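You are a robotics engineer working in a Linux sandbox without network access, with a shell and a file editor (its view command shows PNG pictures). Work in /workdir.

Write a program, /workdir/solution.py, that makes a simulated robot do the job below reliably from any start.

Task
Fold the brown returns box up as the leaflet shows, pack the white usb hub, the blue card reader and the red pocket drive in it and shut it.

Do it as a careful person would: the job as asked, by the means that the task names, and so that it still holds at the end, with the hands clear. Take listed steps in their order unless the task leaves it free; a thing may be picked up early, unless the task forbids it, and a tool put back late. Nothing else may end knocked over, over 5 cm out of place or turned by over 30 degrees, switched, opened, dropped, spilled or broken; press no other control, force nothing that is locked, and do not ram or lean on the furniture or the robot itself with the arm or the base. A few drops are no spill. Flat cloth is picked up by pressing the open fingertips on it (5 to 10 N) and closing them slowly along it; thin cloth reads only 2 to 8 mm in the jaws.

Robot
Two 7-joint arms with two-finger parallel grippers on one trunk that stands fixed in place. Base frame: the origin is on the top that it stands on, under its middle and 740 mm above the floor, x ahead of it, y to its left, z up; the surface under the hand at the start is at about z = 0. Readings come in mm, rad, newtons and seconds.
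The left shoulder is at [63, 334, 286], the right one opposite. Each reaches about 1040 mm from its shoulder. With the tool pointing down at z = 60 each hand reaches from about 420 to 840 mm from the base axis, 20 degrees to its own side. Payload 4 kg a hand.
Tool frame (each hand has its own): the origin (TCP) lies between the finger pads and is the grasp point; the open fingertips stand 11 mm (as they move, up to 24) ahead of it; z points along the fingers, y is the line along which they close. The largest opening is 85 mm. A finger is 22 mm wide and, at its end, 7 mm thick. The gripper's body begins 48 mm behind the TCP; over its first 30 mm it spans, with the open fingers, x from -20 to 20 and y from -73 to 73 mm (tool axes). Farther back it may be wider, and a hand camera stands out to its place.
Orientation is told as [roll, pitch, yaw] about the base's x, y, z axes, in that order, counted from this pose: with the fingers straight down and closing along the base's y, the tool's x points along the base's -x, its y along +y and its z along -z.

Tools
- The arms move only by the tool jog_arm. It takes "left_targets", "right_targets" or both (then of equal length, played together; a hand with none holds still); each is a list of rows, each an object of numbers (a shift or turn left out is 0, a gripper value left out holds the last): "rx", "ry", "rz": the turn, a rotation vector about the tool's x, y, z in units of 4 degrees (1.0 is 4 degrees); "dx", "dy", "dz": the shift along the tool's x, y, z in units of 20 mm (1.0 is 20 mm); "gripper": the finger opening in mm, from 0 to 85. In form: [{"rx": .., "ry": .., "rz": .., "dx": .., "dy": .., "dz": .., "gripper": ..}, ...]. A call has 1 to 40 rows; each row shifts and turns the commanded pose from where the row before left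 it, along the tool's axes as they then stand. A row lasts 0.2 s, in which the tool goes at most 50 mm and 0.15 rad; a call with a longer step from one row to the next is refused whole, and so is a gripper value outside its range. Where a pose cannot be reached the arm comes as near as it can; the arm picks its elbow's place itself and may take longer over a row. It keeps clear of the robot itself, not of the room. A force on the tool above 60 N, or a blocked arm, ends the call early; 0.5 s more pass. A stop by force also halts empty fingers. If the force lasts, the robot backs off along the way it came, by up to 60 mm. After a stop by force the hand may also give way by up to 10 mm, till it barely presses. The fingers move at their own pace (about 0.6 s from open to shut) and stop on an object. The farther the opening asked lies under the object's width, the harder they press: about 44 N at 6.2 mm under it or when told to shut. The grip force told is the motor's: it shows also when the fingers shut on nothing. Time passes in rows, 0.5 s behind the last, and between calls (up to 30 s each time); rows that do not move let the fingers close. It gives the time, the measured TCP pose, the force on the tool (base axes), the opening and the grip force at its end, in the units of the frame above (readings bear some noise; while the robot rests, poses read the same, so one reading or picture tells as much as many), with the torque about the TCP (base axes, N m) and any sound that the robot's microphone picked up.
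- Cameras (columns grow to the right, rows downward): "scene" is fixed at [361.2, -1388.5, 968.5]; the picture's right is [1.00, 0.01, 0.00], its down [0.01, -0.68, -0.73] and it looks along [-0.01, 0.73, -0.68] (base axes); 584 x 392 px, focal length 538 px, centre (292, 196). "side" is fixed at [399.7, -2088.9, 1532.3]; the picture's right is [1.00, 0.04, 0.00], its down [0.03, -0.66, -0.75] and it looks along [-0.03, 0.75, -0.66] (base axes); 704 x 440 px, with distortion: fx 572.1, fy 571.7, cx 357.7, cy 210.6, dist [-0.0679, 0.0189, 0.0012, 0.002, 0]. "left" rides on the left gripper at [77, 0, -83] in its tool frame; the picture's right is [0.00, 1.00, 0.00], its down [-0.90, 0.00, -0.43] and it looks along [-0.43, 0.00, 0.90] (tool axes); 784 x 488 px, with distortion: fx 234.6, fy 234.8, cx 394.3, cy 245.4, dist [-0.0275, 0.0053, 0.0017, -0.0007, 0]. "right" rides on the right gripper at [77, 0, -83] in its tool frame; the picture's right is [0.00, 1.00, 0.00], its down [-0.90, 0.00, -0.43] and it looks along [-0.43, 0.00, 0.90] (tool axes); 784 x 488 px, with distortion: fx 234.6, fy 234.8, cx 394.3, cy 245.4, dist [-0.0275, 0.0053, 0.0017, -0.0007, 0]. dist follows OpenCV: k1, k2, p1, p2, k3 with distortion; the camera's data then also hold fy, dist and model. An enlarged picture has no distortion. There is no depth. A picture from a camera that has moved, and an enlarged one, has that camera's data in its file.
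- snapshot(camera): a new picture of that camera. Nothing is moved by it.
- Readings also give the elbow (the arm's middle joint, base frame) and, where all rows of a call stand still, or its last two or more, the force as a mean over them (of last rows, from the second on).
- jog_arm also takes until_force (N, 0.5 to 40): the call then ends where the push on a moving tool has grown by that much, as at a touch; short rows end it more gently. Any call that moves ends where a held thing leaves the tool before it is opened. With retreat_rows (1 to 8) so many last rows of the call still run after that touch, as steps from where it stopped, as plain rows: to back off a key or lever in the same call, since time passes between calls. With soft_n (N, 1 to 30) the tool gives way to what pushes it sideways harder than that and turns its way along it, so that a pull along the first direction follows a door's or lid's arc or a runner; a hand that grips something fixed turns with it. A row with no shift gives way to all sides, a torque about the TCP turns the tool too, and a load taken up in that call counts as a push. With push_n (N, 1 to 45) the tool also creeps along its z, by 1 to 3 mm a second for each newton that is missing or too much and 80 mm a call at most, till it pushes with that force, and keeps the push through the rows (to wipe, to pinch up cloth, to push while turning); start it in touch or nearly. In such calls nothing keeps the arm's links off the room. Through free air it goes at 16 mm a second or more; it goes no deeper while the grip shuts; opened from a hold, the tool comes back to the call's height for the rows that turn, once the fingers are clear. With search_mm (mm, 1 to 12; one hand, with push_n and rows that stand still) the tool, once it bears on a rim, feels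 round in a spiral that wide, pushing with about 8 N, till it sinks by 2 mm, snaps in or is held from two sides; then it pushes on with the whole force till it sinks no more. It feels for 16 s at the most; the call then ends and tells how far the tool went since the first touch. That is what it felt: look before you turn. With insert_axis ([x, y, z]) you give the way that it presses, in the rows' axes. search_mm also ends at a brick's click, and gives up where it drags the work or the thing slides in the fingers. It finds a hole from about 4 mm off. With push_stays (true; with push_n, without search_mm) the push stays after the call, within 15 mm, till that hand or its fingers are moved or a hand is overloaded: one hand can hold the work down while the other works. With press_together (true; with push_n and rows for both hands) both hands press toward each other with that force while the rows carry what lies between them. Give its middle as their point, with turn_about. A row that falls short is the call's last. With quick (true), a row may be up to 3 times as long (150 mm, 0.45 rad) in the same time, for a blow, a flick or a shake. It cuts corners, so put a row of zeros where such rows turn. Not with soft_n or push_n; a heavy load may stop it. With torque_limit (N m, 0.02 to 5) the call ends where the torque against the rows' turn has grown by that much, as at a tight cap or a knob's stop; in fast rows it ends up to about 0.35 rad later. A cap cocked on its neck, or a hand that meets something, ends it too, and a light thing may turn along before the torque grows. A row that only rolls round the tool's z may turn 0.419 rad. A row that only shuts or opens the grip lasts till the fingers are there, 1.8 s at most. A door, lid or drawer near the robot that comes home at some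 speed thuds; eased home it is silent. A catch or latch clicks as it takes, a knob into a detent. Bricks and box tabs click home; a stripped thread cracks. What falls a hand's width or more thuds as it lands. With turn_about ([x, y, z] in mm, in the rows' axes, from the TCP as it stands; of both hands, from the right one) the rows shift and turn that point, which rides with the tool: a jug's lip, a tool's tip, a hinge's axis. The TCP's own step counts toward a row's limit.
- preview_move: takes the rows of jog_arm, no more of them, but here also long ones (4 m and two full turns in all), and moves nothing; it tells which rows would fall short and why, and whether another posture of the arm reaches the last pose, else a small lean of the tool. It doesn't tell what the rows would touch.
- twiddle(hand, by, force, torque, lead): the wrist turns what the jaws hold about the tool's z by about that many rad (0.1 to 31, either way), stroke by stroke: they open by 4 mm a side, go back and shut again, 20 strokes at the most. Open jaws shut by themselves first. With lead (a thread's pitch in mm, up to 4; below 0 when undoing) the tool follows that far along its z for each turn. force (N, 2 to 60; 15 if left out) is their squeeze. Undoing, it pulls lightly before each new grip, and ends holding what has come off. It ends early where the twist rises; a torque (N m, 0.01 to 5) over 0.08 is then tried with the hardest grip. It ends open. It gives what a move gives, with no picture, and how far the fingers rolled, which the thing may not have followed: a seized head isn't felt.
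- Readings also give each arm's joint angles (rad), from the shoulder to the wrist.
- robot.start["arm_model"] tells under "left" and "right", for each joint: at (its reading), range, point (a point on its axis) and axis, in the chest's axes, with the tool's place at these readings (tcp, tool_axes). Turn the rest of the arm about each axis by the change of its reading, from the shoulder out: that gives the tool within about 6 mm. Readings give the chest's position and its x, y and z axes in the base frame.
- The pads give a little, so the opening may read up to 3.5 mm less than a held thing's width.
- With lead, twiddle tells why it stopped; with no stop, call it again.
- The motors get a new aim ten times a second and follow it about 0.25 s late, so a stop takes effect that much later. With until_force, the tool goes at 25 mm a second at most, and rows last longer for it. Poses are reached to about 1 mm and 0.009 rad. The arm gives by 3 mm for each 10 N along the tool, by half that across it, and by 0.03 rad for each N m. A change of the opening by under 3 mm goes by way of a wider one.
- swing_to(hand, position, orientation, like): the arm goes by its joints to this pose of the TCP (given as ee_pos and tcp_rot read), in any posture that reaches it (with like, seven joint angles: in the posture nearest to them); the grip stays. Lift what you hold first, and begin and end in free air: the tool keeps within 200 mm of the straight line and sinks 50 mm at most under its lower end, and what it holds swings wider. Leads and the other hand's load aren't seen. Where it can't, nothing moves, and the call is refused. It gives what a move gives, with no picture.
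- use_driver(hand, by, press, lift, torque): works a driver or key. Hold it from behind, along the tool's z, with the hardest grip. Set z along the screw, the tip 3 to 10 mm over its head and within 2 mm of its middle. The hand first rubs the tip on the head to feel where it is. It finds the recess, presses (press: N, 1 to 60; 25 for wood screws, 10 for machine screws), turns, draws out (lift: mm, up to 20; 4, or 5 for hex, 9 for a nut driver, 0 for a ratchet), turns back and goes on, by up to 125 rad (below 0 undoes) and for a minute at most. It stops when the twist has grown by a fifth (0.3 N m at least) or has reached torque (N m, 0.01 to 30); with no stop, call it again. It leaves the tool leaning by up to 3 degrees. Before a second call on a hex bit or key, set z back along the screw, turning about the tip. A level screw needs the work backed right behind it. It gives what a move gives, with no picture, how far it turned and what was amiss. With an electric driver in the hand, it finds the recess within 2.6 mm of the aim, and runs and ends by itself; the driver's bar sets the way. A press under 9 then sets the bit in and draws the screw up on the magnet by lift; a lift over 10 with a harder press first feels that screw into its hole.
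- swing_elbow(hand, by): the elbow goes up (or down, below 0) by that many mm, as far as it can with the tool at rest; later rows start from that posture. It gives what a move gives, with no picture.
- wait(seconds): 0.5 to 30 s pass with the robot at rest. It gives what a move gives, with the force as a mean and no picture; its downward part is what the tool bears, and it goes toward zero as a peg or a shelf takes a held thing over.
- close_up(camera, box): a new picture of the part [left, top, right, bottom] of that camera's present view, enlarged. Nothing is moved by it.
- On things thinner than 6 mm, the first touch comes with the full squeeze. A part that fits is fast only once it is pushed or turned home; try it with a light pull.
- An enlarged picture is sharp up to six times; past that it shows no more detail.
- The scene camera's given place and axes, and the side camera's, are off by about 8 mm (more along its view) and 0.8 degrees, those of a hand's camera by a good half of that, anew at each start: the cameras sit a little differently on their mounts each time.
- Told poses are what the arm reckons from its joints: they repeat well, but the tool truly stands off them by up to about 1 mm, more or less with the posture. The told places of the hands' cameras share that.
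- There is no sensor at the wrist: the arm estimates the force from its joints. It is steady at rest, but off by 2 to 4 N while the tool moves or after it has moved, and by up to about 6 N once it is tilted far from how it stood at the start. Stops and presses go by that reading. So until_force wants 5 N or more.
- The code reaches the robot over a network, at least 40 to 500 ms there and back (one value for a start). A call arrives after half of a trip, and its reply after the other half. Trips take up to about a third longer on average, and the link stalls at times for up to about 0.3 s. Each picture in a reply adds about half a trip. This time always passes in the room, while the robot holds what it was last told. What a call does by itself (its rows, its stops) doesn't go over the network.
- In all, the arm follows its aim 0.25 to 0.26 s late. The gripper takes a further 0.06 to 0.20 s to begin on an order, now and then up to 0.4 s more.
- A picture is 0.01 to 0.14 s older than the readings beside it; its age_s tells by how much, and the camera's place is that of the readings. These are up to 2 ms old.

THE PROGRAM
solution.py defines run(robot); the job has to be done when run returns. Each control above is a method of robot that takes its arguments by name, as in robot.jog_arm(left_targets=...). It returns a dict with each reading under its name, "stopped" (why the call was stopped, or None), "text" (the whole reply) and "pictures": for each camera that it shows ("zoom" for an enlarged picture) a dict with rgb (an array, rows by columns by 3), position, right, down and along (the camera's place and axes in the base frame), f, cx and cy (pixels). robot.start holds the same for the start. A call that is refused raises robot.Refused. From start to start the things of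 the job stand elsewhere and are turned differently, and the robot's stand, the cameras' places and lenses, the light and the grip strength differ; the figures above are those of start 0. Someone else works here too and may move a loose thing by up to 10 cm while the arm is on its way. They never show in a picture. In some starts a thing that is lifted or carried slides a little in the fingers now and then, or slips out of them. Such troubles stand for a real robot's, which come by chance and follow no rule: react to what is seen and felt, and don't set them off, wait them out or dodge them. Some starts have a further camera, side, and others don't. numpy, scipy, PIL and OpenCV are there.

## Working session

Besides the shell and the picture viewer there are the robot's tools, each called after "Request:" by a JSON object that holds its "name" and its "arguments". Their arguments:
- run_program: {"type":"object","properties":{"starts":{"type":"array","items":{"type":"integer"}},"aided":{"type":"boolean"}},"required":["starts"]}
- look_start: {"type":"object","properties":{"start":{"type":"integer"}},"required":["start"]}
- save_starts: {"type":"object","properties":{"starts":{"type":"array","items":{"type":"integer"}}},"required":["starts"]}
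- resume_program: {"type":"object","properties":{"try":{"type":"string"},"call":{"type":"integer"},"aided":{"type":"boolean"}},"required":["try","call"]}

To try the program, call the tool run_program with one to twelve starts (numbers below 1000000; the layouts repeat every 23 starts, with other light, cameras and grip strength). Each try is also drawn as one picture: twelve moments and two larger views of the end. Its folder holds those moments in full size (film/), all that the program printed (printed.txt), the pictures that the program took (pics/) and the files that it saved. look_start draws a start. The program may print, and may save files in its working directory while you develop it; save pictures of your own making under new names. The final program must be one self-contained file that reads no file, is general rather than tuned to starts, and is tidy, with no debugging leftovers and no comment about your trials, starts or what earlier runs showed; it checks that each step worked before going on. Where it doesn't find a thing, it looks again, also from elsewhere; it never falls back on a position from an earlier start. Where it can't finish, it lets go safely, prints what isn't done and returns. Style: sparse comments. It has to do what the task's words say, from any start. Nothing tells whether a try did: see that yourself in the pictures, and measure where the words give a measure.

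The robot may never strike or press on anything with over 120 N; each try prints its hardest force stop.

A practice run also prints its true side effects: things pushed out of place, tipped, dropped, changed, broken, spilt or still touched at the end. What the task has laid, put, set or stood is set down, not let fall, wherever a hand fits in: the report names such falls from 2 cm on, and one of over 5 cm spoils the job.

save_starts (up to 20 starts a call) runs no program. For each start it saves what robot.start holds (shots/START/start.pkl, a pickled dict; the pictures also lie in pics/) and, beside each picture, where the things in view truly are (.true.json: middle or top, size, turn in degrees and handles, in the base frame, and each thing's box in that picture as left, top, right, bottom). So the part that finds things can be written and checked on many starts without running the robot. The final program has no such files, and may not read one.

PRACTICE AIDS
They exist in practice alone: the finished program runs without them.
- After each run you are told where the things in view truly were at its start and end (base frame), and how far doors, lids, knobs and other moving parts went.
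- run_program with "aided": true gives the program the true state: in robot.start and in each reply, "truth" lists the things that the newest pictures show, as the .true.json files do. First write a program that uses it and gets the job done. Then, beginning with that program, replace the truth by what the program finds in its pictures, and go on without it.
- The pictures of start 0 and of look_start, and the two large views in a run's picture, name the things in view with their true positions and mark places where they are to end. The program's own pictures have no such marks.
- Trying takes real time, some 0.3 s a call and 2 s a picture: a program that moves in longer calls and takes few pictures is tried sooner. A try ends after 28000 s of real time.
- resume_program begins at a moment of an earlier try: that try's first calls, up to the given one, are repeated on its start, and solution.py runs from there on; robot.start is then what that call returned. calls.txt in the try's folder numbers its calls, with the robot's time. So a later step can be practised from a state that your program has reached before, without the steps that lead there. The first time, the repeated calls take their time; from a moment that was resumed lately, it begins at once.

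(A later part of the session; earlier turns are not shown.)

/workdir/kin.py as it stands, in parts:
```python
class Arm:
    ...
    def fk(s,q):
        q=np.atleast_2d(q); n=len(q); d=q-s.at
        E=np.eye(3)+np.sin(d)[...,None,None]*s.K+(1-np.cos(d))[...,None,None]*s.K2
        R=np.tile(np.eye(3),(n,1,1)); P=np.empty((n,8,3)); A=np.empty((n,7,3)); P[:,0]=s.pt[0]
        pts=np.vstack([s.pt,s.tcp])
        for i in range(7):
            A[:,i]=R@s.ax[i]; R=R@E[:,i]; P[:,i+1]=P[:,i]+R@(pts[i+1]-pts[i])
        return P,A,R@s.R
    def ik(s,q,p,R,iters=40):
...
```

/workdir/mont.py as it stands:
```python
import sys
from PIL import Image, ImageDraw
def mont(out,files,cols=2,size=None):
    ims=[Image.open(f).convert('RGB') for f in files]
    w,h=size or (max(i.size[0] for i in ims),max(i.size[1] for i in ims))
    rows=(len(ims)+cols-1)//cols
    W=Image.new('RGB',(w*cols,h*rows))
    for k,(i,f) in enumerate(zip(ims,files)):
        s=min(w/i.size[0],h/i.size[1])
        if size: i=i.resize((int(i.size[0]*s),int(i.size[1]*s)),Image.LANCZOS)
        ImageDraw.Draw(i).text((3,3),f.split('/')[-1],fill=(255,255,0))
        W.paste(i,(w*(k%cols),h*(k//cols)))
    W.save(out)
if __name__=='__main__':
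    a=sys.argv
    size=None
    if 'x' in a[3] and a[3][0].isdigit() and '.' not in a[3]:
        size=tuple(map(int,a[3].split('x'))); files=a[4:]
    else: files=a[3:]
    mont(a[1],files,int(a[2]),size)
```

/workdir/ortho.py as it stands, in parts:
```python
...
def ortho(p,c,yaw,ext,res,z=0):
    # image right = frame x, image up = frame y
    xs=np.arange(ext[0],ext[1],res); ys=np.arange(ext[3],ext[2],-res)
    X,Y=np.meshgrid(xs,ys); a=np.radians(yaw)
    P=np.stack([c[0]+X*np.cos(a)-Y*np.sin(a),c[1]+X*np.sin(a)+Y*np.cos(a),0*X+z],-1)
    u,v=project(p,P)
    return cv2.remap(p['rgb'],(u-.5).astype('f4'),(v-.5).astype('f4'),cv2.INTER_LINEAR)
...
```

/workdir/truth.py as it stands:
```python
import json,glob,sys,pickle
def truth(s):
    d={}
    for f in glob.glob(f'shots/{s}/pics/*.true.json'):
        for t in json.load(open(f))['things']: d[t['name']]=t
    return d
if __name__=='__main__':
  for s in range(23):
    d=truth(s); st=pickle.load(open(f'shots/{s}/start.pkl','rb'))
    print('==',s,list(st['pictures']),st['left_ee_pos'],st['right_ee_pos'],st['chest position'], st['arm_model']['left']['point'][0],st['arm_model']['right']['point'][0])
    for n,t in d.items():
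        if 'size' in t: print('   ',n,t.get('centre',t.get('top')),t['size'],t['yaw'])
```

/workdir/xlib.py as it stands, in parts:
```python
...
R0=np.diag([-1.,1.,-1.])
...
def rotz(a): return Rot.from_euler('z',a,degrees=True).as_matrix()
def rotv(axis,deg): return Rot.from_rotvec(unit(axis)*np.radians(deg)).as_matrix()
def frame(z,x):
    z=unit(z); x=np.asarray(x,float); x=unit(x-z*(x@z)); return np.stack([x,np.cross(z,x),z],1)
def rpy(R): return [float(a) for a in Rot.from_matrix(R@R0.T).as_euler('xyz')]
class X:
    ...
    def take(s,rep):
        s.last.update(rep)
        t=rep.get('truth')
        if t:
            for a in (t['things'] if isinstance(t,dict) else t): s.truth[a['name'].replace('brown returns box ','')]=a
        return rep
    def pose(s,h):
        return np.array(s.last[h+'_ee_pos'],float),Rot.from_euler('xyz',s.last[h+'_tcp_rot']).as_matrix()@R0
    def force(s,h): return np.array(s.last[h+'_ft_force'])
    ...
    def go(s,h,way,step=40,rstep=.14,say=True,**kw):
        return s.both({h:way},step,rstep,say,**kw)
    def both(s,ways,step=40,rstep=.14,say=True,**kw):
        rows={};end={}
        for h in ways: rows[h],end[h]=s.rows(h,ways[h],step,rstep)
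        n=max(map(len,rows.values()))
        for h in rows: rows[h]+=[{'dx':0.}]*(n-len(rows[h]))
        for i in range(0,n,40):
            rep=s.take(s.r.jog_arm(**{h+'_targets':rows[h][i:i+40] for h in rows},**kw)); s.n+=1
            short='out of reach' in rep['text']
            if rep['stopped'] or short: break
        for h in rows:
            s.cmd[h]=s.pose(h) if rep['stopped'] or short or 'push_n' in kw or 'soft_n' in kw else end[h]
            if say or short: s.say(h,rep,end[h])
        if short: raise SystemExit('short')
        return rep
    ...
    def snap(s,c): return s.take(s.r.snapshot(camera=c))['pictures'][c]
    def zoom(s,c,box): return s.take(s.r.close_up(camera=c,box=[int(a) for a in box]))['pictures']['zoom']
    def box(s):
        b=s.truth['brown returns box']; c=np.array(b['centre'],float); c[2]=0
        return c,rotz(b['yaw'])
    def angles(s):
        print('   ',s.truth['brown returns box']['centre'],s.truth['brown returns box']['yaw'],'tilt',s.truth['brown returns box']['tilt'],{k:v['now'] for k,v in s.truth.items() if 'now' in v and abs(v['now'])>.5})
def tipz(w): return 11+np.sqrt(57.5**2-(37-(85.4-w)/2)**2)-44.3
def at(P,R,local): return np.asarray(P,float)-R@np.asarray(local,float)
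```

Request:
{"name": "resume_program", "arguments": {"try": "runs/013_start22", "call": 14, "aided": true}}

```text
start 22: the program ran to its end; ended at 72 s after 14 calls; force stops 0; side effects: ret box is still touched; picture: runs/014_start22/film.png
truly, at the start (base frame, mm): brown returns box middle [245.0, -306.0, 2.0], turned 44.0 degrees; white usb hub middle [475.0, -635.0, 9.0], turned 104.0 degrees; brown returns box inside top [244.0, -305.0, 3.0], turned 44.0 degrees; blue card reader middle [448.0, -490.0, 9.0], turned -36.0 degrees; red pocket drive middle [559.0, -428.0, 8.0], turned -60.0 degrees; box leaflet middle [420.0, -53.0, 133.0], turned -55.0 degrees; brown returns box inner wall middle [361.0, -427.0, 2.0], turned to -0.0 degrees (shut 90.0, open 0.0); brown returns box wall top middle [340.0, -405.0, 2.0], turned to -0.0 degrees (shut 90.0, open 0.0); brown returns box front wall middle [320.0, -384.0, 2.0], turned to -0.0 degrees (shut 90.0, open 0.0); brown returns box left front ear middle [231.0, -469.0, 2.0], turned to -0.0 degrees (shut 90.0, open 0.0); brown returns box right front ear middle [408.0, -298.0, 2.0], turned to -0.0 degrees (shut 90.0, open 0.0); brown returns box right side middle [333.0, -220.0, 2.0], turned to 0.0 degrees (shut 90.0, open 0.0)
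truly, at the end (base frame, mm): brown returns box middle [244.0, -305.0, 2.0], turned 44.0 degrees; white usb hub middle [475.0, -635.0, 9.0], turned 104.0 degrees; brown returns box inside top [243.0, -304.0, 3.0], turned 44.0 degrees; blue card reader middle [448.0, -490.0, 9.0], turned -36.0 degrees; red pocket drive middle [559.0, -428.0, 8.0], turned -60.0 degrees; brown returns box front wall middle [319.0, -383.0, 2.0], turned to 0.0 degrees (shut 90.0, open 0.0); brown returns box right side middle [325.0, -228.0, 23.0], turned to 54.3 degrees (shut 90.0, open 0.0); brown returns box right front ear middle [399.0, -305.0, 23.0], turned to 0.0 degrees (shut 90.0, open 0.0); brown returns box wall top middle [339.0, -405.0, 2.0], turned to -0.0 degrees (shut 90.0, open 0.0); brown returns box left front ear middle [229.0, -468.0, 2.0], turned to 0.0 degrees (shut 90.0, open 0.0); brown returns box left side middle [155.0, -390.0, 2.0], turned to 0.1 degrees (shut 90.0, open 0.0); brown returns box inner wall middle [360.0, -426.0, 2.0], turned to -0.0 degrees (shut 90.0, open 0.0); brown returns box right back ear middle [250.0, -150.0, 23.0], turned to -0.0 degrees (shut 90.0, open 0.0); brown returns box back wall middle [169.0, -227.0, 2.0], turned to 0.0 degrees (shut 90.0, open 0.0); box leaflet middle [423.0, -49.0, 133.0], turned -54.0 degrees; brown returns box left back ear middle [81.0, -313.0, 2.0], turned to 0.0 degrees (shut 90.0, open 0.0)
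truly, parts that move: brown returns box inner wall turns from 90 (shut) to 0 (open) degrees: -0 at the start, -0 to -0 on the way, -0 at the end; brown returns box wall top turns from 90 (shut) to 0 (open) degrees: -0 at the start, -0 to -0 on the way, -0 at the end; brown returns box front wall turns from 90 (shut) to 0 (open) degrees: -0 at the start, -0 to -0 on the way, 0 at the end; brown returns box left front ear turns from 90 (shut) to 0 (open) degrees: -0 at the start, -0 to -0 on the way, 0 at the end; brown returns box right front ear turns from 90 (shut) to 0 (open) degrees: -0 at the start, -0 to -0 on the way, 0 at the end; brown returns box right side turns from 90 (shut) to 0 (open) degrees: 0 at the start, 0 to 108.1 on the way, 54.3 at the end; brown returns box left side turns from 90 (shut) to 0 (open) degrees: 0 at the start, 0 to 0.1 on the way, 0.1 at the end; brown returns box right back ear turns from 90 (shut) to 0 (open) degrees: 0 at the start, 0 to 0 on the way, -0 at the end
    [138.7 -52.   58. ][8.9 2.1 4.6] [-33.2 -59.4  26.1][-5.9 -4.8 24.7]
    [244.0, -306.0, 2.0] 44.0 tilt 0 {'right side': 54.8}
    [163.1 -49.9  39.8][-0.6 -0.2 -0.8] [-33.1 -59.3  26.1][-5.9 -4.6 25. ]
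    [244.0, -306.0, 2.0] 44.0 tilt 0 {'right side': 26.8}
    [110.2 -51.2  61.2][ 0.5  1.7 -1.5] [-33.1 -59.3  26.1][-5.8 -3.8 25.2]
    [244.0, -306.0, 2.0] 44.0 tilt 0 {'right side': 88.7}
    [163.4 -49.6  39.4][-3.  -0.5 -0.1] [-33.  -59.2  26.1][-5.5 -3.8 25.2]
    [244.0, -306.0, 2.0] 44.0 tilt 0 {'right side': 43.8}
    [ 98.  -50.4  58.7][ 4.8  0.2 -1.4] [-33.  -59.2  26.1][-5.5 -3.6 25.7]
    [244.0, -306.0, 2.0] 44.0 tilt 0 {'right side': 108.1}
    [162.5 -49.9  39.9][-0.6 -0.2 -0.5] [-32.9 -59.1  26.1][-5.  -3.7 25.6]
    [244.0, -306.0, 2.0] 44.0 tilt 0 {'right side': 54.4}
    [244.0, -305.0, 2.0] 44.0 tilt 0 {'right side': 54.3}
```

```bash
cd /workdir; tail -2 runs/014_start22/calls.txt; cat > e1.py <<'E'
def run(robot):
    x=X(robot); c,B=np.array([244,-306,0.]),rotz(44)
    W=lambda *v:c+B@np.array(v,float)
    D=lambda *v:B@np.array(v,float)
    f,h='left','right'
    RR=frame(-Z,D(-1,0,0))
    def rep(): print('   ',*[str(B.T@(x.pose(k)[0]-c))+str(B.T@x.force(k)) for k in(f,h)])
    def look(): x.snap(f);x.angles()
    g=20; A=[11,0,tipz(g)]
    def P(X_,z,yaw=0,roll=0,tilt=0,loc=A,Y=55,n=None):
        R=rotv(D(0,1,0),tilt)@rotv(D(1,0,0),roll)@rotz(yaw)@RR
        return (at(W(X_,Y,z),R,loc),R,g)+((n,) if n else ())
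    def arc(a,r=36): a=np.radians(a); return P(96.5+r*np.cos(a)+1.5*np.sin(a),1.5+r*np.sin(a)-1.5*np.cos(a),n=2)
    x.go(f,[P(150,30,n=5)]+[arc(a) for a in range(60,111,10)],say=False); rep(); look()
    x.take(robot.wait(seconds=20)); look()
    x.go(f,[arc(a) for a in range(100,49,-10)]+[P(150,30,n=3)],say=False); rep(); look()
    for m in (140,170):
        x.go(f,[arc(a) for a in range(60,m+1,10)],say=False); rep(); look()
        x.go(f,[arc(a) for a in range(m,49,-10)]+[P(150,30,n=3)],say=False); rep(); look()
E
cat xlib.py e1.py > solution.py
```

```text
27 71.2 s wait
28 71.5 s snapshot
```

Request:
{"name": "resume_program", "arguments": {"try": "runs/014_start22", "call": 26, "aided": true}}

```text
start 22: the program ran to its end; ended at 101 s after 14 calls; force stops 0; side effects: ret box is still touched; ret box right side is still touched; picture: runs/015_start22/film.png
truly, at the start (base frame, mm): brown returns box middle [245.0, -306.0, 2.0], turned 44.0 degrees; white usb hub middle [475.0, -635.0, 9.0], turned 104.0 degrees; brown returns box inside top [244.0, -305.0, 3.0], turned 44.0 degrees; blue card reader middle [448.0, -490.0, 9.0], turned -36.0 degrees; red pocket drive middle [559.0, -428.0, 8.0], turned -60.0 degrees; box leaflet middle [420.0, -53.0, 133.0], turned -55.0 degrees; brown returns box inner wall middle [361.0, -427.0, 2.0], turned to -0.0 degrees (shut 90.0, open 0.0); brown returns box wall top middle [340.0, -405.0, 2.0], turned to -0.0 degrees (shut 90.0, open 0.0); brown returns box front wall middle [320.0, -384.0, 2.0], turned to -0.0 degrees (shut 90.0, open 0.0); brown returns box left front ear middle [231.0, -469.0, 2.0], turned to -0.0 degrees (shut 90.0, open 0.0); brown returns box right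 front ear middle [408.0, -298.0, 2.0], turned to -0.0 degrees (shut 90.0, open 0.0); brown returns box right side middle [333.0, -220.0, 2.0], turned to 0.0 degrees (shut 90.0, open 0.0)
truly, at the end (base frame, mm): brown returns box middle [244.0, -305.0, 2.0], turned 44.0 degrees; white usb hub middle [475.0, -635.0, 9.0], turned 104.0 degrees; brown returns box inside top [242.0, -304.0, 3.0], turned 44.0 degrees; blue card reader middle [448.0, -490.0, 9.0], turned -36.0 degrees; red pocket drive middle [559.0, -428.0, 8.0], turned -60.0 degrees; brown returns box right back ear middle [244.0, -162.0, 32.0], turned to -31.9 degrees (shut 90.0, open 0.0); brown returns box front wall middle [319.0, -383.0, 2.0], turned to 0.0 degrees (shut 90.0, open 0.0); brown returns box right side middle [305.0, -246.0, 26.0], turned to 114.3 degrees (shut 90.0, open 0.0); brown returns box wall top middle [339.0, -405.0, 2.0], turned to -0.0 degrees (shut 90.0, open 0.0); brown returns box left front ear middle [230.0, -468.0, 2.0], turned to 0.0 degrees (shut 90.0, open 0.0); brown returns box left side middle [155.0, -391.0, 2.0], turned to 0.1 degrees (shut 90.0, open 0.0); brown returns box inner wall middle [360.0, -426.0, 2.0], turned to -0.0 degrees (shut 90.0, open 0.0); brown returns box back wall middle [169.0, -227.0, 2.0], turned to 0.1 degrees (shut 90.0, open 0.0); brown returns box right front ear middle [387.0, -310.0, 32.0], turned to -32.0 degrees (shut 90.0, open 0.0); brown returns box right lid wing middle [176.0, -73.0, 2.0], turned to -0.0 degrees (shut 90.0, open 0.0); brown returns box lid middle [97.0, -153.0, 2.0], turned to -0.1 degrees (shut 90.0, open 0.0)
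truly, parts that move: brown returns box inner wall turns from 90 (shut) to 0 (open) degrees: -0 at the start, -0 to -0 on the way, -0 at the end; brown returns box wall top turns from 90 (shut) to 0 (open) degrees: -0 at the start, -0 to -0 on the way, -0 at the end; brown returns box front wall turns from 90 (shut) to 0 (open) degrees: -0 at the start, -0 to -0 on the way, 0 at the end; brown returns box left front ear turns from 90 (shut) to 0 (open) degrees: -0 at the start, -0 to -0 on the way, 0 at the end; brown returns box right front ear turns from 90 (shut) to 0 (open) degrees: -0 at the start, -35.1 to -0 on the way, -32 at the end; brown returns box right side turns from 90 (shut) to 0 (open) degrees: 0 at the start, 0 to 149.5 on the way, 114.3 at the end; brown returns box left side turns from 90 (shut) to 0 (open) degrees: 0 at the start, 0 to 0.1 on the way, 0.1 at the end; brown returns box right back ear turns from 90 (shut) to 0 (open) degrees: 0 at the start, -35 to 0 on the way, -31.9 at the end
    [98.8 55.3 59.6][ 3.3  3.  -1.2] [-33.2 -59.   25.8][-5.2 -3.9 25.5]
    [244.0, -306.0, 2.0] 44.0 tilt 0 {'right side': 106.7}
    [244.0, -305.0, 2.0] 44.0 tilt 0 {'right side': 107.2}
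    [161.6  55.1  54.5][-3.4  1.6 -0.9] [-33.  -58.8  25.8][-4.5 -4.1 25.3]
    [244.0, -305.0, 2.0] 44.0 tilt 0 {'right side': 62.5}
    [83.7 55.1 51.5][3.  3.5 2.8] [-33.  -58.8  25.8][-4.6 -4.  24.8]
    [244.0, -305.0, 2.0] 44.0 tilt 0 {'right side': 135.2, 'right front ear': -1.3, 'right back ear': -1.3}
    [162.   55.2  53.4][-1.9  2.2 -1.3] [-32.9 -58.7  25.8][-4.5 -3.9 24.7]
    [244.0, -305.0, 2.0] 44.0 tilt 0 {'right side': 73.1, 'right front ear': -1.3, 'right back ear': -1.3}
    [78.2 54.9 45. ][10.7  7.9 20.4] [-32.8 -58.7  25.9][-4.5 -3.6 24.6]
    [244.0, -305.0, 1.0] 44.0 tilt 0 {'right side': 149.5, 'right front ear': -35.1, 'right back ear': -35.0}
    [95.  55.3 58.5][ 0.7  0.7 -1. ] [-32.8 -58.7  25.9][-4.3 -3.3 24.6]
    [244.0, -305.0, 2.0] 44.0 tilt 0 {'right side': 114.1, 'right front ear': -32.0, 'right back ear': -31.9}
```

```bash
cd /workdir
cat > e1.py <<'E'
PAD=7.
def span(o,u,a,b,flip,press=0,under=0,n=None):
    a=np.array(a,float); b=np.array(b,float); L=np.linalg.norm(b-a); d=(b-a)/L
    y=u*d[0]+Z*d[1]; z=u*d[1]-Z*d[0]; w=L-PAD-under
    tip=o+u*a[0]+Z*a[1]+y*(PAD+(L-PAD)/2)
    yy=y*flip
    R=np.stack([np.cross(yy,z),yy,z],1)
    return (tip-z*tipz(L-PAD)-Z*press,R,float(np.clip(w,0,85)))+((n,) if n else ())
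def run(robot):
    x=X(robot); c,B=x.box()
    W=lambda *v:c+B@np.array(v,float)
    D=lambda *v:B@np.array(v,float)
    f='left'
    def rep(): print('   ',B.T@(x.pose(f)[0]-c),B.T@x.force(f),x.last[f+'_opening'],x.last[f+'_finger_force'],np.degrees(Rot.from_matrix(x.cmd[f][1].T@x.pose(f)[1]).as_rotvec()))
    def look(): x.snap(f);x.angles()
    o=W(96.5,0,0); u=D(1,0,0)
    S=lambda a,b,**k:span(o,u,a,b,1,**k)
    print(rpy(S((-30,3),(58,.5))[1]))
    p,R,g=S((-30,3),(58,.5))
    x.go(f,[(np.array([400,-50,380.]),R,g),(p+Z*200,R,g),(p+Z*5,R,g)])
    x.go(f,[S((-30,3),(58,2),press=6,n=4),S((-30,3),(58,2),press=6,n=3)],say=False); rep()
    x.go(f,[S((-30,3),(53.5,2),press=6,under=3,n=2),S((-30,3),(53.5,2),press=6,under=3,n=3)],say=False); rep(); look()
    def arc(a,un): a=np.radians(a); return S((-30,3),(53.5*np.cos(a),2+53.5*np.sin(a)),press=6,under=un,n=2)
    for rng in ((5,10),(15,20),(25,30,35,40),(50,60)):
        x.go(f,[arc(a,3) for a in rng]+[arc(rng[-1],3)],say=False); rep(); look()
E
cat xlib.py e1.py > solution.py
```

```text
(no output)
```

Request:
{"name": "run_program", "arguments": {"starts": [22], "aided": true}}

```text
start 22: the program ran to its end; ended at 20 s after 12 calls; force stops 0; side effects: ret box is still touched; picture: runs/016_start22/film.png
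truly, at the start (base frame, mm): brown returns box middle [245.0, -306.0, 2.0], turned 44.0 degrees; white usb hub middle [475.0, -635.0, 9.0], turned 104.0 degrees; brown returns box inside top [244.0, -305.0, 3.0], turned 44.0 degrees; blue card reader middle [448.0, -490.0, 9.0], turned -36.0 degrees; red pocket drive middle [559.0, -428.0, 8.0], turned -60.0 degrees; box leaflet middle [420.0, -53.0, 133.0], turned -55.0 degrees; brown returns box inner wall middle [361.0, -427.0, 2.0], turned to -0.0 degrees (shut 90.0, open 0.0); brown returns box wall top middle [340.0, -405.0, 2.0], turned to -0.0 degrees (shut 90.0, open 0.0); brown returns box front wall middle [320.0, -384.0, 2.0], turned to -0.0 degrees (shut 90.0, open 0.0); brown returns box left front ear middle [231.0, -469.0, 2.0], turned to -0.0 degrees (shut 90.0, open 0.0); brown returns box right front ear middle [408.0, -298.0, 2.0], turned to -0.0 degrees (shut 90.0, open 0.0); brown returns box right side middle [333.0, -220.0, 2.0], turned to 0.0 degrees (shut 90.0, open 0.0)
truly, at the end (base frame, mm): brown returns box middle [246.0, -305.0, 2.0], turned 44.0 degrees; white usb hub middle [475.0, -635.0, 9.0], turned 104.0 degrees; brown returns box inside top [245.0, -304.0, 3.0], turned 44.0 degrees; blue card reader middle [448.0, -490.0, 9.0], turned -36.0 degrees; red pocket drive middle [559.0, -428.0, 8.0], turned -60.0 degrees; brown returns box right side middle [334.0, -220.0, 2.0], turned to 0.0 degrees (shut 90.0, open 0.0); brown returns box right back ear middle [260.0, -142.0, 2.0], turned to 0.0 degrees (shut 90.0, open 0.0); brown returns box right front ear middle [409.0, -297.0, 2.0], turned to 0.0 degrees (shut 90.0, open 0.0); brown returns box back wall middle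 [171.0, -227.0, 2.0], turned to 0.0 degrees (shut 90.0, open 0.0); brown returns box front wall middle [321.0, -383.0, 2.0], turned to 0.0 degrees (shut 90.0, open 0.0); brown returns box wall top middle [342.0, -405.0, 2.0], turned to -0.0 degrees (shut 90.0, open 0.0); brown returns box inner wall middle [362.0, -426.0, 2.0], turned to -0.0 degrees (shut 90.0, open 0.0); brown returns box left side middle [157.0, -390.0, 2.0], turned to 0.0 degrees (shut 90.0, open 0.0); brown returns box right lid wing middle [178.0, -72.0, 2.0], turned to 0.0 degrees (shut 90.0, open 0.0); box leaflet middle [420.0, -53.0, 133.0], turned -55.0 degrees; brown returns box lid middle [99.0, -153.0, 2.0], turned to -0.0 degrees (shut 90.0, open 0.0)
truly, parts that move: brown returns box inner wall turns from 90 (shut) to 0 (open) degrees: -0 at the start, -0 to -0 on the way, -0 at the end; brown returns box wall top turns from 90 (shut) to 0 (open) degrees: -0 at the start, -0 to -0 on the way, -0 at the end; brown returns box front wall turns from 90 (shut) to 0 (open) degrees: -0 at the start, -0 to 0.1 on the way, 0 at the end; brown returns box left front ear turns from 90 (shut) to 0 (open) degrees: -0 at the start, -0 to -0 on the way, -0 at the end; brown returns box right front ear turns from 90 (shut) to 0 (open) degrees: -0 at the start, -0 to -0 on the way, 0 at the end; brown returns box right side turns from 90 (shut) to 0 (open) degrees: 0 at the start, 0 to 9 on the way, 0 at the end; brown returns box right back ear turns from 90 (shut) to 0 (open) degrees: 0 at the start, 0 to 0 on the way, 0 at the end; brown returns box back wall turns from 90 (shut) to 0 (open) degrees: -0 at the start, -0 to -0 on the way, 0 at the end
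[-0.028401451838560576, 0.0, -0.8028514559173919]
#1 l t4 [ 327.1 -226.7   19.2] err [-0.2 -0.1  0.1] 0.3deg F [-1.   0.8 -1.9] op 81.1 0.1 
    [112.3  -0.6  13.2] [-1.   2.5  6.6] 82.4 2.7 [ 0.6 -0.1  0.4]
    [111.6  -1.3  16.1] [1.5 2.6 6.8] 75.7 4.5 [ 0.3 -0.1  0. ]
    [245.0, -306.0, 2.0] 44.0 tilt 0 {}
    [110.1  -1.4  20.7] [3.6 3.  5.4] 74.1 5.0 [ 0.9 -0.4 -0.1]
    [245.0, -307.0, 2.0] 44.0 tilt 0 {'right side': 9.0}
    [105.3  -1.4  24.7] [-2.1  1.7  2.8] 72.8 2.0 [ 0.6 -0.2 -0.2]
    [245.0, -307.0, 2.0] 44.0 tilt 0 {}
    [96.7  0.6 31. ] [-1.5  1.5  2.4] 69.7 0.4 [ 0.3 -0.3  0.2]
    [245.0, -305.0, 2.0] 44.0 tilt 0 {}
    [86.2  0.4 36.6] [0.3 0.8 0.9] 63.7 0.2 [ 0.1 -0.1  0.1]
    [246.0, -305.0, 2.0] 44.0 tilt 0 {}
```

```bash
cd /workdir; python3 - <<'E'
s=open('e1.py').read()
i=s.index("    print(rpy")
s=s[:i]+'''    for pr in (0,3,6,9,12,15): x.go(f,[S((-30,3),(58,3),press=pr,n=2),S((-30,3),(58,3),press=pr,n=3)],say=False); rep()
    x.zoom('scene',[220,150,340,250])
    x.go(f,[S((-30,3),(53.5,3),press=15,under=6,n=2),S((-30,3),(53.5,3),press=15,under=6,n=3)],say=False); rep(); look()
    def arc(a,un): a=np.radians(a); return S((-30,3),(53.5*np.cos(a),3+53.5*np.sin(a)),press=15,under=un,n=2)
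    for rng in ((5,10),(15,20),(25,30,35,40),(50,60)):
        x.go(f,[arc(a,6) for a in rng]+[arc(rng[-1],6)],say=False); rep(); look()
'''
s=s.replace("x=X(robot); c,B=x.box()","x=X(robot); c,B=np.array([245,-306,0.]),rotz(44)")
open('e1.py','w').write(s)
E
cat xlib.py e1.py > solution.py
```

```text
(no output)
```

Request:
{"name": "resume_program", "arguments": {"try": "runs/016_start22", "call": 1, "aided": true}}

```text
start 22: the program ran to its end; ended at 28 s after 17 calls; force stops 0; side effects: ret box is still touched; picture: runs/017_start22/film.png
truly, at the start (base frame, mm): brown returns box middle [245.0, -306.0, 2.0], turned 44.0 degrees; white usb hub middle [475.0, -635.0, 9.0], turned 104.0 degrees; brown returns box inside top [244.0, -305.0, 3.0], turned 44.0 degrees; blue card reader middle [448.0, -490.0, 9.0], turned -36.0 degrees; red pocket drive middle [559.0, -428.0, 8.0], turned -60.0 degrees; box leaflet middle [420.0, -53.0, 133.0], turned -55.0 degrees; brown returns box inner wall middle [361.0, -427.0, 2.0], turned to -0.0 degrees (shut 90.0, open 0.0); brown returns box wall top middle [340.0, -405.0, 2.0], turned to -0.0 degrees (shut 90.0, open 0.0); brown returns box front wall middle [320.0, -384.0, 2.0], turned to -0.0 degrees (shut 90.0, open 0.0); brown returns box left front ear middle [231.0, -469.0, 2.0], turned to -0.0 degrees (shut 90.0, open 0.0); brown returns box right front ear middle [408.0, -298.0, 2.0], turned to -0.0 degrees (shut 90.0, open 0.0); brown returns box right side middle [333.0, -220.0, 2.0], turned to 0.0 degrees (shut 90.0, open 0.0)
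truly, at the end (base frame, mm): brown returns box middle [239.0, -310.0, 2.0], turned 43.0 degrees; white usb hub middle [475.0, -635.0, 9.0], turned 104.0 degrees; brown returns box inside top [238.0, -308.0, 3.0], turned 43.0 degrees; blue card reader middle [448.0, -490.0, 9.0], turned -36.0 degrees; red pocket drive middle [559.0, -428.0, 8.0], turned -60.0 degrees; brown returns box right side middle [329.0, -225.0, 3.0], turned to 2.4 degrees (shut 90.0, open 0.0); brown returns box right back ear middle [256.0, -147.0, 3.0], turned to 0.1 degrees (shut 90.0, open 0.0); brown returns box right front ear middle [403.0, -304.0, 3.0], turned to 0.0 degrees (shut 90.0, open 0.0); brown returns box back wall middle [165.0, -231.0, 2.0], turned to 0.0 degrees (shut 90.0, open 0.0); brown returns box front wall middle [314.0, -389.0, 2.0], turned to 0.1 degrees (shut 90.0, open 0.0); brown returns box wall top middle [334.0, -410.0, 2.0], turned to -0.0 degrees (shut 90.0, open 0.0); brown returns box inner wall middle [354.0, -432.0, 2.0], turned to -0.0 degrees (shut 90.0, open 0.0); brown returns box right lid wing middle [175.0, -76.0, 2.0], turned to 0.1 degrees (shut 90.0, open 0.0); brown returns box left side middle [150.0, -394.0, 2.0], turned to 0.0 degrees (shut 90.0, open 0.0); box leaflet middle [420.0, -53.0, 133.0], turned -55.0 degrees; brown returns box lid middle [95.0, -156.0, 2.0], turned to -0.0 degrees (shut 90.0, open 0.0)
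truly, parts that move: brown returns box inner wall turns from 90 (shut) to 0 (open) degrees: -0 at the start, -0 to -0 on the way, -0 at the end; brown returns box wall top turns from 90 (shut) to 0 (open) degrees: -0 at the start, -0 to -0 on the way, -0 at the end; brown returns box front wall turns from 90 (shut) to 0 (open) degrees: -0 at the start, -0 to 0.4 on the way, 0.1 at the end; brown returns box left front ear turns from 90 (shut) to 0 (open) degrees: -0 at the start, -0 to -0 on the way, -0 at the end; brown returns box right front ear turns from 90 (shut) to 0 (open) degrees: -0 at the start, -0 to -0 on the way, 0 at the end; brown returns box right side turns from 90 (shut) to 0 (open) degrees: 0 at the start, 0 to 16.6 on the way, 2.4 at the end; brown returns box right back ear turns from 90 (shut) to 0 (open) degrees: 0 at the start, 0 to 0.1 on the way, 0.1 at the end; brown returns box back wall turns from 90 (shut) to 0 (open) degrees: -0 at the start, -0 to 0.1 on the way, 0 at the end
    [114.    0.4  15.4] [-0.5  0.9 -1.5] 81.1 0.1 [0.3 0.2 0.2]
    [113.7  -0.1  14.7] [0.4 3.5 3.2] 81.6 0.7 [0.6 0.1 0.3]
    [112.5  -0.4  13.5] [-1.4  3.   5.5] 82.4 2.8 [0.9 0.  0.4]
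    [111.3  -0.5  13. ] [-3.6  3.8 10.7] 82.7 4.9 [0.9 0.  0.4]
    [111.   -0.5  12.7] [-2.7  5.3 12.8] 83.2 7.0 [ 0.8 -0.1  0.4]
    [110.7  -0.3  12.3] [-2.3  8.5 17.5] 84.0 9.4 [ 0.6 -0.1  0.3]
    [112.1  -3.2  15.6] [ 3.1  6.1 18. ] 74.9 13.7 [ 0.6 -0.3  0.2]
    [246.0, -307.0, 2.0] 43.0 tilt 0 {}
    [110.6  -3.1  19. ] [ 2.3  3.9 15.4] 74.9 14.9 [ 1.3 -0.3  0.2]
    [246.0, -307.0, 2.0] 43.0 tilt 0 {'right side': 7.7}
    [107.9  -3.3  22.9] [ 2.2  2.4 12.6] 73.6 14.2 [ 1.3 -0.4 -0. ]
    [246.0, -307.0, 2.0] 43.0 tilt 0 {'right side': 16.6}
    [98.8 -0.8 23.3] [-0.3 -1.4 -0.1] 67.6 0.1 [ 0.4 -0.2 -0. ]
    [241.0, -309.0, 2.0] 43.0 tilt 0 {'right side': 2.4}
    [86.9  0.  28.1] [1.1 0.6 3.2] 61.1 0.2 [ 0.3 -0.1 -0.1]
    [239.0, -310.0, 2.0] 43.0 tilt 0 {'right side': 2.4}
```

```bash
cd /workdir; python3 - <<'E'
s=open('e1.py').read()
i=s.index("    for pr in")
s=s[:i]+'''    pr=24
    x.go(f,[S((-30,3),(58,3),press=pr,n=4),S((-30,3),(58,3),press=pr,n=3)],say=False); rep()
    x.go(f,[S((-30,3),(53.5,3),press=pr,under=6,n=2),S((-30,3),(53.5,3),press=pr,under=6,n=3)],say=False); rep(); look()
    def arc(a,un): a=np.radians(a); return S((-30,3),(53.5*np.cos(a),3+53.5*np.sin(a)),press=pr,under=un,n=2)
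    for rng in ((10,20),(25,30),(35,40),(50,60)):
        x.go(f,[arc(a,6) for a in rng]+[arc(rng[-1],6)],say=False); rep(); look()
        x.zoom(f,[250,200,550,400])
'''
open('e1.py','w').write(s)
s=open('xlib.py').read()
s=s.replace("if say or short:","if say or short or rep['stopped']:")
open('xlib.py','w').write(s)
E
cat xlib.py e1.py > solution.py
```

```text
(no output)
```

Request:
{"name": "resume_program", "arguments": {"try": "runs/016_start22", "call": 1, "aided": true}}

```text
start 22: the program ran to its end; ended at 18 s after 15 calls; force stops 1, the hardest at 60 N; side effects: ret box is still touched; picture: runs/018_start22/film.png
truly, at the start (base frame, mm): brown returns box middle [245.0, -306.0, 2.0], turned 44.0 degrees; white usb hub middle [475.0, -635.0, 9.0], turned 104.0 degrees; brown returns box inside top [244.0, -305.0, 3.0], turned 44.0 degrees; blue card reader middle [448.0, -490.0, 9.0], turned -36.0 degrees; red pocket drive middle [559.0, -428.0, 8.0], turned -60.0 degrees; box leaflet middle [420.0, -53.0, 133.0], turned -55.0 degrees; brown returns box inner wall middle [361.0, -427.0, 2.0], turned to -0.0 degrees (shut 90.0, open 0.0); brown returns box wall top middle [340.0, -405.0, 2.0], turned to -0.0 degrees (shut 90.0, open 0.0); brown returns box front wall middle [320.0, -384.0, 2.0], turned to -0.0 degrees (shut 90.0, open 0.0); brown returns box left front ear middle [231.0, -469.0, 2.0], turned to -0.0 degrees (shut 90.0, open 0.0); brown returns box right front ear middle [408.0, -298.0, 2.0], turned to -0.0 degrees (shut 90.0, open 0.0); brown returns box right side middle [333.0, -220.0, 2.0], turned to 0.0 degrees (shut 90.0, open 0.0)
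truly, at the end (base frame, mm): brown returns box middle [231.0, -321.0, 2.0], turned 43.0 degrees; white usb hub middle [475.0, -635.0, 9.0], turned 104.0 degrees; brown returns box inside top [230.0, -320.0, 3.0], turned 43.0 degrees; blue card reader middle [448.0, -490.0, 9.0], turned -36.0 degrees; red pocket drive middle [559.0, -428.0, 8.0], turned -60.0 degrees; brown returns box right side middle [321.0, -237.0, 2.0], turned to 1.3 degrees (shut 90.0, open 0.0); brown returns box right front ear middle [394.0, -315.0, 2.0], turned to 0.3 degrees (shut 90.0, open 0.0); brown returns box right back ear middle [247.0, -158.0, 2.0], turned to 0.2 degrees (shut 90.0, open 0.0); brown returns box front wall middle [305.0, -400.0, 2.0], turned to 0.0 degrees (shut 90.0, open 0.0); brown returns box back wall middle [157.0, -242.0, 2.0], turned to 0.1 degrees (shut 90.0, open 0.0); brown returns box wall top middle [325.0, -422.0, 2.0], turned to -0.0 degrees (shut 90.0, open 0.0); brown returns box inner wall middle [346.0, -443.0, 2.0], turned to -0.0 degrees (shut 90.0, open 0.0); brown returns box right lid wing middle [166.0, -88.0, 2.0], turned to 0.1 degrees (shut 90.0, open 0.0); box leaflet middle [420.0, -53.0, 133.0], turned -55.0 degrees; brown returns box left side middle [141.0, -405.0, 2.0], turned to 0.1 degrees (shut 90.0, open 0.0); brown returns box lid middle [86.0, -167.0, 2.0], turned to -0.1 degrees (shut 90.0, open 0.0)
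truly, parts that move: brown returns box inner wall turns from 90 (shut) to 0 (open) degrees: -0 at the start, -0 to -0 on the way, -0 at the end; brown returns box wall top turns from 90 (shut) to 0 (open) degrees: -0 at the start, -0 to -0 on the way, -0 at the end; brown returns box front wall turns from 90 (shut) to 0 (open) degrees: -0 at the start, -0 to 0.1 on the way, 0 at the end; brown returns box left front ear turns from 90 (shut) to 0 (open) degrees: -0 at the start, -0 to -0 on the way, -0 at the end; brown returns box right front ear turns from 90 (shut) to 0 (open) degrees: -0 at the start, -0 to 0.3 on the way, 0.3 at the end; brown returns box right side turns from 90 (shut) to 0 (open) degrees: 0 at the start, 0 to 1.3 on the way, 1.3 at the end; brown returns box right back ear turns from 90 (shut) to 0 (open) degrees: 0 at the start, 0 to 0.2 on the way, 0.2 at the end; brown returns box back wall turns from 90 (shut) to 0 (open) degrees: -0 at the start, -0 to 0.1 on the way, 0.1 at the end
    [112.2  -1.7  10.9] [ 1.8 10.1 29.6] 85.3 17.6 [-0.3 -0.2 -0.2]
#2 l t8 [ 326.7 -230.4   16.1] err [ 1.3 -2.  23. ] 0.8deg F [-0.9  2.6  6. ] op 72.3 1.9 stopped in row 2 (left hand): the force on the tool passed i stops so far: 1, the hardest at 60 N
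    [111.3  -2.4  16.1] [1.2 2.5 6. ] 72.3 1.9 [0. 0. 0.]
    [244.0, -309.0, 2.0] 44.0 tilt 0 {}
    [110.   -3.1   8.9] [ 2.3  2.5 13.5] 73.6 8.7 [-0.2 -0.1 -0.4]
    [243.0, -310.0, 2.0] 44.0 tilt 0 {}
    [103.6  -1.9   8.1] [1.8 0.2 3.8] 70.7 1.8 [ 0.8 -0.1 -0.2]
    [237.0, -314.0, 2.0] 43.0 tilt 0 {'right side': 0.9}
#10 l t15 [ 320.7 -236.5   13. ] err [5.  1.2 1.2] 4.8deg F [-0.5  1.4  2.1] op 69.9 0.3 stopped in row 4 (left hand): the held thing left the tool;  stops so far: 1, the hardest at 60 N
    [102.7  -2.6  13. ] [0.6 1.4 2.1] 69.9 0.3 [0. 0. 0.]
    [235.0, -316.0, 2.0] 43.0 tilt 0 {'right side': 1.3}
    [88.6 -3.5 26.7] [ 5.2  2.4 13.6] 61.6 0.1 [ 0.7 -0.4 -0.6]
    [231.0, -321.0, 2.0] 43.0 tilt 0 {'right side': 1.3}
```

```bash
cd /workdir
cat > e1.py <<'E'
def run(robot):
    x=X(robot); c,B=x.box()
    h='right'
    for name,dest in (('white usb hub',(640,-740)),('red pocket drive',(760,-520)),('blue card reader',(700,-630))):
        t=x.truth[name]; p=np.array(t['centre'],float); p[2]=24
        yaw=(t['yaw']+90+30)%180-90-30
        R=rotz(yaw)@R0; g=t['size'][1]+25
        x.go(h,[(p+Z*100,R,g),(p,R,g),(p,R,0,4)],say=False)
        q=np.array([*dest,24.]); Q=rotz(-45)@R0
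        x.go(h,[(p+Z*40,R,0),(q+Z*40,Q,0),(q+Z*1,Q,0),(q+Z,Q,g,3),(q+Z*90,Q,g)])
    R=frame(-Z,B@[0,1,0])
    p=c+B@[0,-160,0]+Z*(3+tipz(70))
    x.go(h,[(p+Z*90,R,70),(p+Z*3,R,70),(p-Z*7,R,70)])
    B2=rotz(45); c2=np.array([430,-465,0.]); q=c2+B2@[0,-160,0]+Z*(3+tipz(70)); Q=frame(-Z,B2@[0,1,0])
    x.go(h,[(q-Z*8,Q,70)],step=15)
    x.go(h,[(q+Z*200,Q,0)])
    x.snap('scene'); x.angles()
    c,B=x.box()
    W=lambda *v:c+B@np.array(v,float)
    D=lambda *v:B@np.array(v,float)
    RL=frame(D(-.15,-.62,-.77),Z)
    hold=at(W(0,95,3),RL,[-11,0,24])
    x.go('left',[(np.array([350,-50,350.]),RL,0),(hold+Z*200,RL,0),(hold+Z*3,RL,0)])
    rep=x.go('left',[(hold+Z*3,RL,0,12)],push_n=25,push_stays=True,insert_axis=[float(a) for a in RL.T@-Z])
    x.snap('scene'); x.angles()
E
cat xlib.py e1.py > solution.py
```

```text
(no output)
```

Request:
{"name": "run_program", "arguments": {"starts": [22], "aided": true}}

```text
start 22: the program crashed; ended at 10 s after 2 calls; force stops 0; side effects: none; picture: runs/019_start22/film.png
truly, at the start (base frame, mm): brown returns box middle [245.0, -306.0, 2.0], turned 44.0 degrees; white usb hub middle [475.0, -635.0, 9.0], turned 104.0 degrees; brown returns box inside top [244.0, -305.0, 3.0], turned 44.0 degrees; blue card reader middle [448.0, -490.0, 9.0], turned -36.0 degrees; red pocket drive middle [559.0, -428.0, 8.0], turned -60.0 degrees; box leaflet middle [420.0, -53.0, 133.0], turned -55.0 degrees; brown returns box inner wall middle [361.0, -427.0, 2.0], turned to -0.0 degrees (shut 90.0, open 0.0); brown returns box wall top middle [340.0, -405.0, 2.0], turned to -0.0 degrees (shut 90.0, open 0.0); brown returns box front wall middle [320.0, -384.0, 2.0], turned to -0.0 degrees (shut 90.0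, open 0.0); brown returns box left front ear middle [231.0, -469.0, 2.0], turned to -0.0 degrees (shut 90.0, open 0.0); brown returns box right front ear middle [408.0, -298.0, 2.0], turned to -0.0 degrees (shut 90.0, open 0.0); brown returns box right side middle [333.0, -220.0, 2.0], turned to 0.0 degrees (shut 90.0, open 0.0)
truly, at the end (base frame, mm): brown returns box middle [245.0, -306.0, 2.0], turned 44.0 degrees; white usb hub middle [640.0, -740.0, 9.0], turned 135.0 degrees; brown returns box inside top [244.0, -305.0, 3.0], turned 44.0 degrees; blue card reader middle [448.0, -490.0, 9.0], turned -36.0 degrees; red pocket drive middle [559.0, -428.0, 8.0], turned -60.0 degrees; box leaflet middle [420.0, -53.0, 133.0], turned -55.0 degrees; brown returns box inner wall middle [361.0, -427.0, 2.0], turned to -0.0 degrees (shut 90.0, open 0.0); brown returns box right side middle [333.0, -220.0, 2.0], turned to 0.0 degrees (shut 90.0, open 0.0)
truly, parts that move: brown returns box inner wall turns from 90 (shut) to 0 (open) degrees: -0 at the start, -0 to -0 on the way, -0 at the end; brown returns box wall top turns from 90 (shut) to 0 (open) degrees: -0 at the start, -0 to -0 on the way, -0 at the end; brown returns box front wall turns from 90 (shut) to 0 (open) degrees: -0 at the start, -0 to -0 on the way, -0 at the end; brown returns box left front ear turns from 90 (shut) to 0 (open) degrees: -0 at the start, -0 to -0 on the way, -0 at the end; brown returns box right front ear turns from 90 (shut) to 0 (open) degrees: -0 at the start, -0 to -0 on the way, -0 at the end; brown returns box right side turns from 90 (shut) to 0 (open) degrees: 0 at the start, 0 to 0 on the way, 0 at the end; brown returns box left side turns from 90 (shut) to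 0 (open) degrees: 0 at the start, 0 to 0 on the way, 0 at the end
#2 r t9 [ 639.1 -738.9  104.6] err [-0.9  1.1 -9.4] 0.3deg F [ 0.  -0.2  0.1] op 56.7 0.2  right hand out of reach, approached as far as the arm can: row 13 (row 13: joint 7 at its end (1 is at the shoulder); short by 10.0 mm and 0.0 rad)
short
```

```bash
cd /workdir; cat > e1.py <<'E'
import json
def run(robot):
    x=X(robot); log=[]
    def mv(h,p,R):
        rows,end=x.rows(h,[(np.array(p,float),R,0)])
        q0=x.last[h+'_joint angles']
        rep=x.take(robot.jog_arm(**{h+'_targets':rows})); x.cmd[h]=end if 'out of reach' not in rep['text'] else x.pose(h)
        log.append(dict(h=h,q0=q0,q1=rep[h+'_joint angles'],n=len(rows),txt=[l for l in rep['text'].split('\n') if 'reach' in l]))
    h='right'
    for p,R in (((450,-560,150),rotz(30)@R0),((450,-560,60),rotz(30)@R0),((450,-560,60),rotz(90)@R0),((450,-560,60),rotv([1,0,0],30)@rotz(90)@R0),((450,-560,60),rotv([1,0,0],-30)@rotz(90)@R0),((450,-560,60),rotz(90)@R0),((300,-450,60),rotz(90)@R0),((300,-450,60),rotv([0,1,0],30)@rotz(90)@R0),((300,-450,60),rotz(90)@R0),((300,-450,260),rotz(90)@R0),((600,-550,260),rotz(90)@R0),((600,-550,260),rotz(90)@R0)):
        mv(h,p,R)
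    h='left'
    for p,R in (((350,-50,350),R0),((300,-250,200),rotv([1,0,0],-30)@R0),((300,-300,50),rotv([1,0,0],-40)@R0),((300,-300,50),rotz(60)@rotv([0,1,0],30)@R0),((250,-200,250),R0)):
        mv(h,p,R)
    q=x.last['left_joint angles']
    for l in log:
        a=Arm(robot.start['arm_model'][l['h']],np.array(robot.start['chest position']))
        P0,_,Ra=a.fk(l['q0']); P1,_,Rb=a.fk(l['q1']); q=np.array(l['q0'])
        rv=Rot.from_matrix(Rb[0]@Ra[0].T).as_rotvec()
        for i in range(1,l['n']+1): q,_=a.ik(q,P0[0,7]+(P1[0,7]-P0[0,7])*i/l['n'],Rot.from_rotvec(rv*i/l['n']).as_matrix()@Ra[0])
        print(l['h'][0],np.degrees(l['q1']).round(),np.degrees(q[0]-l['q1']).round(),P1[0,3].round(),(a.fk(q)[0][0,3]-P1[0,3]).round(),l['txt'])
    json.dump(log,open('log.json','w'))
E
cat xlib.py kin.py e1.py > solution.py
```

```text
(no output)
```

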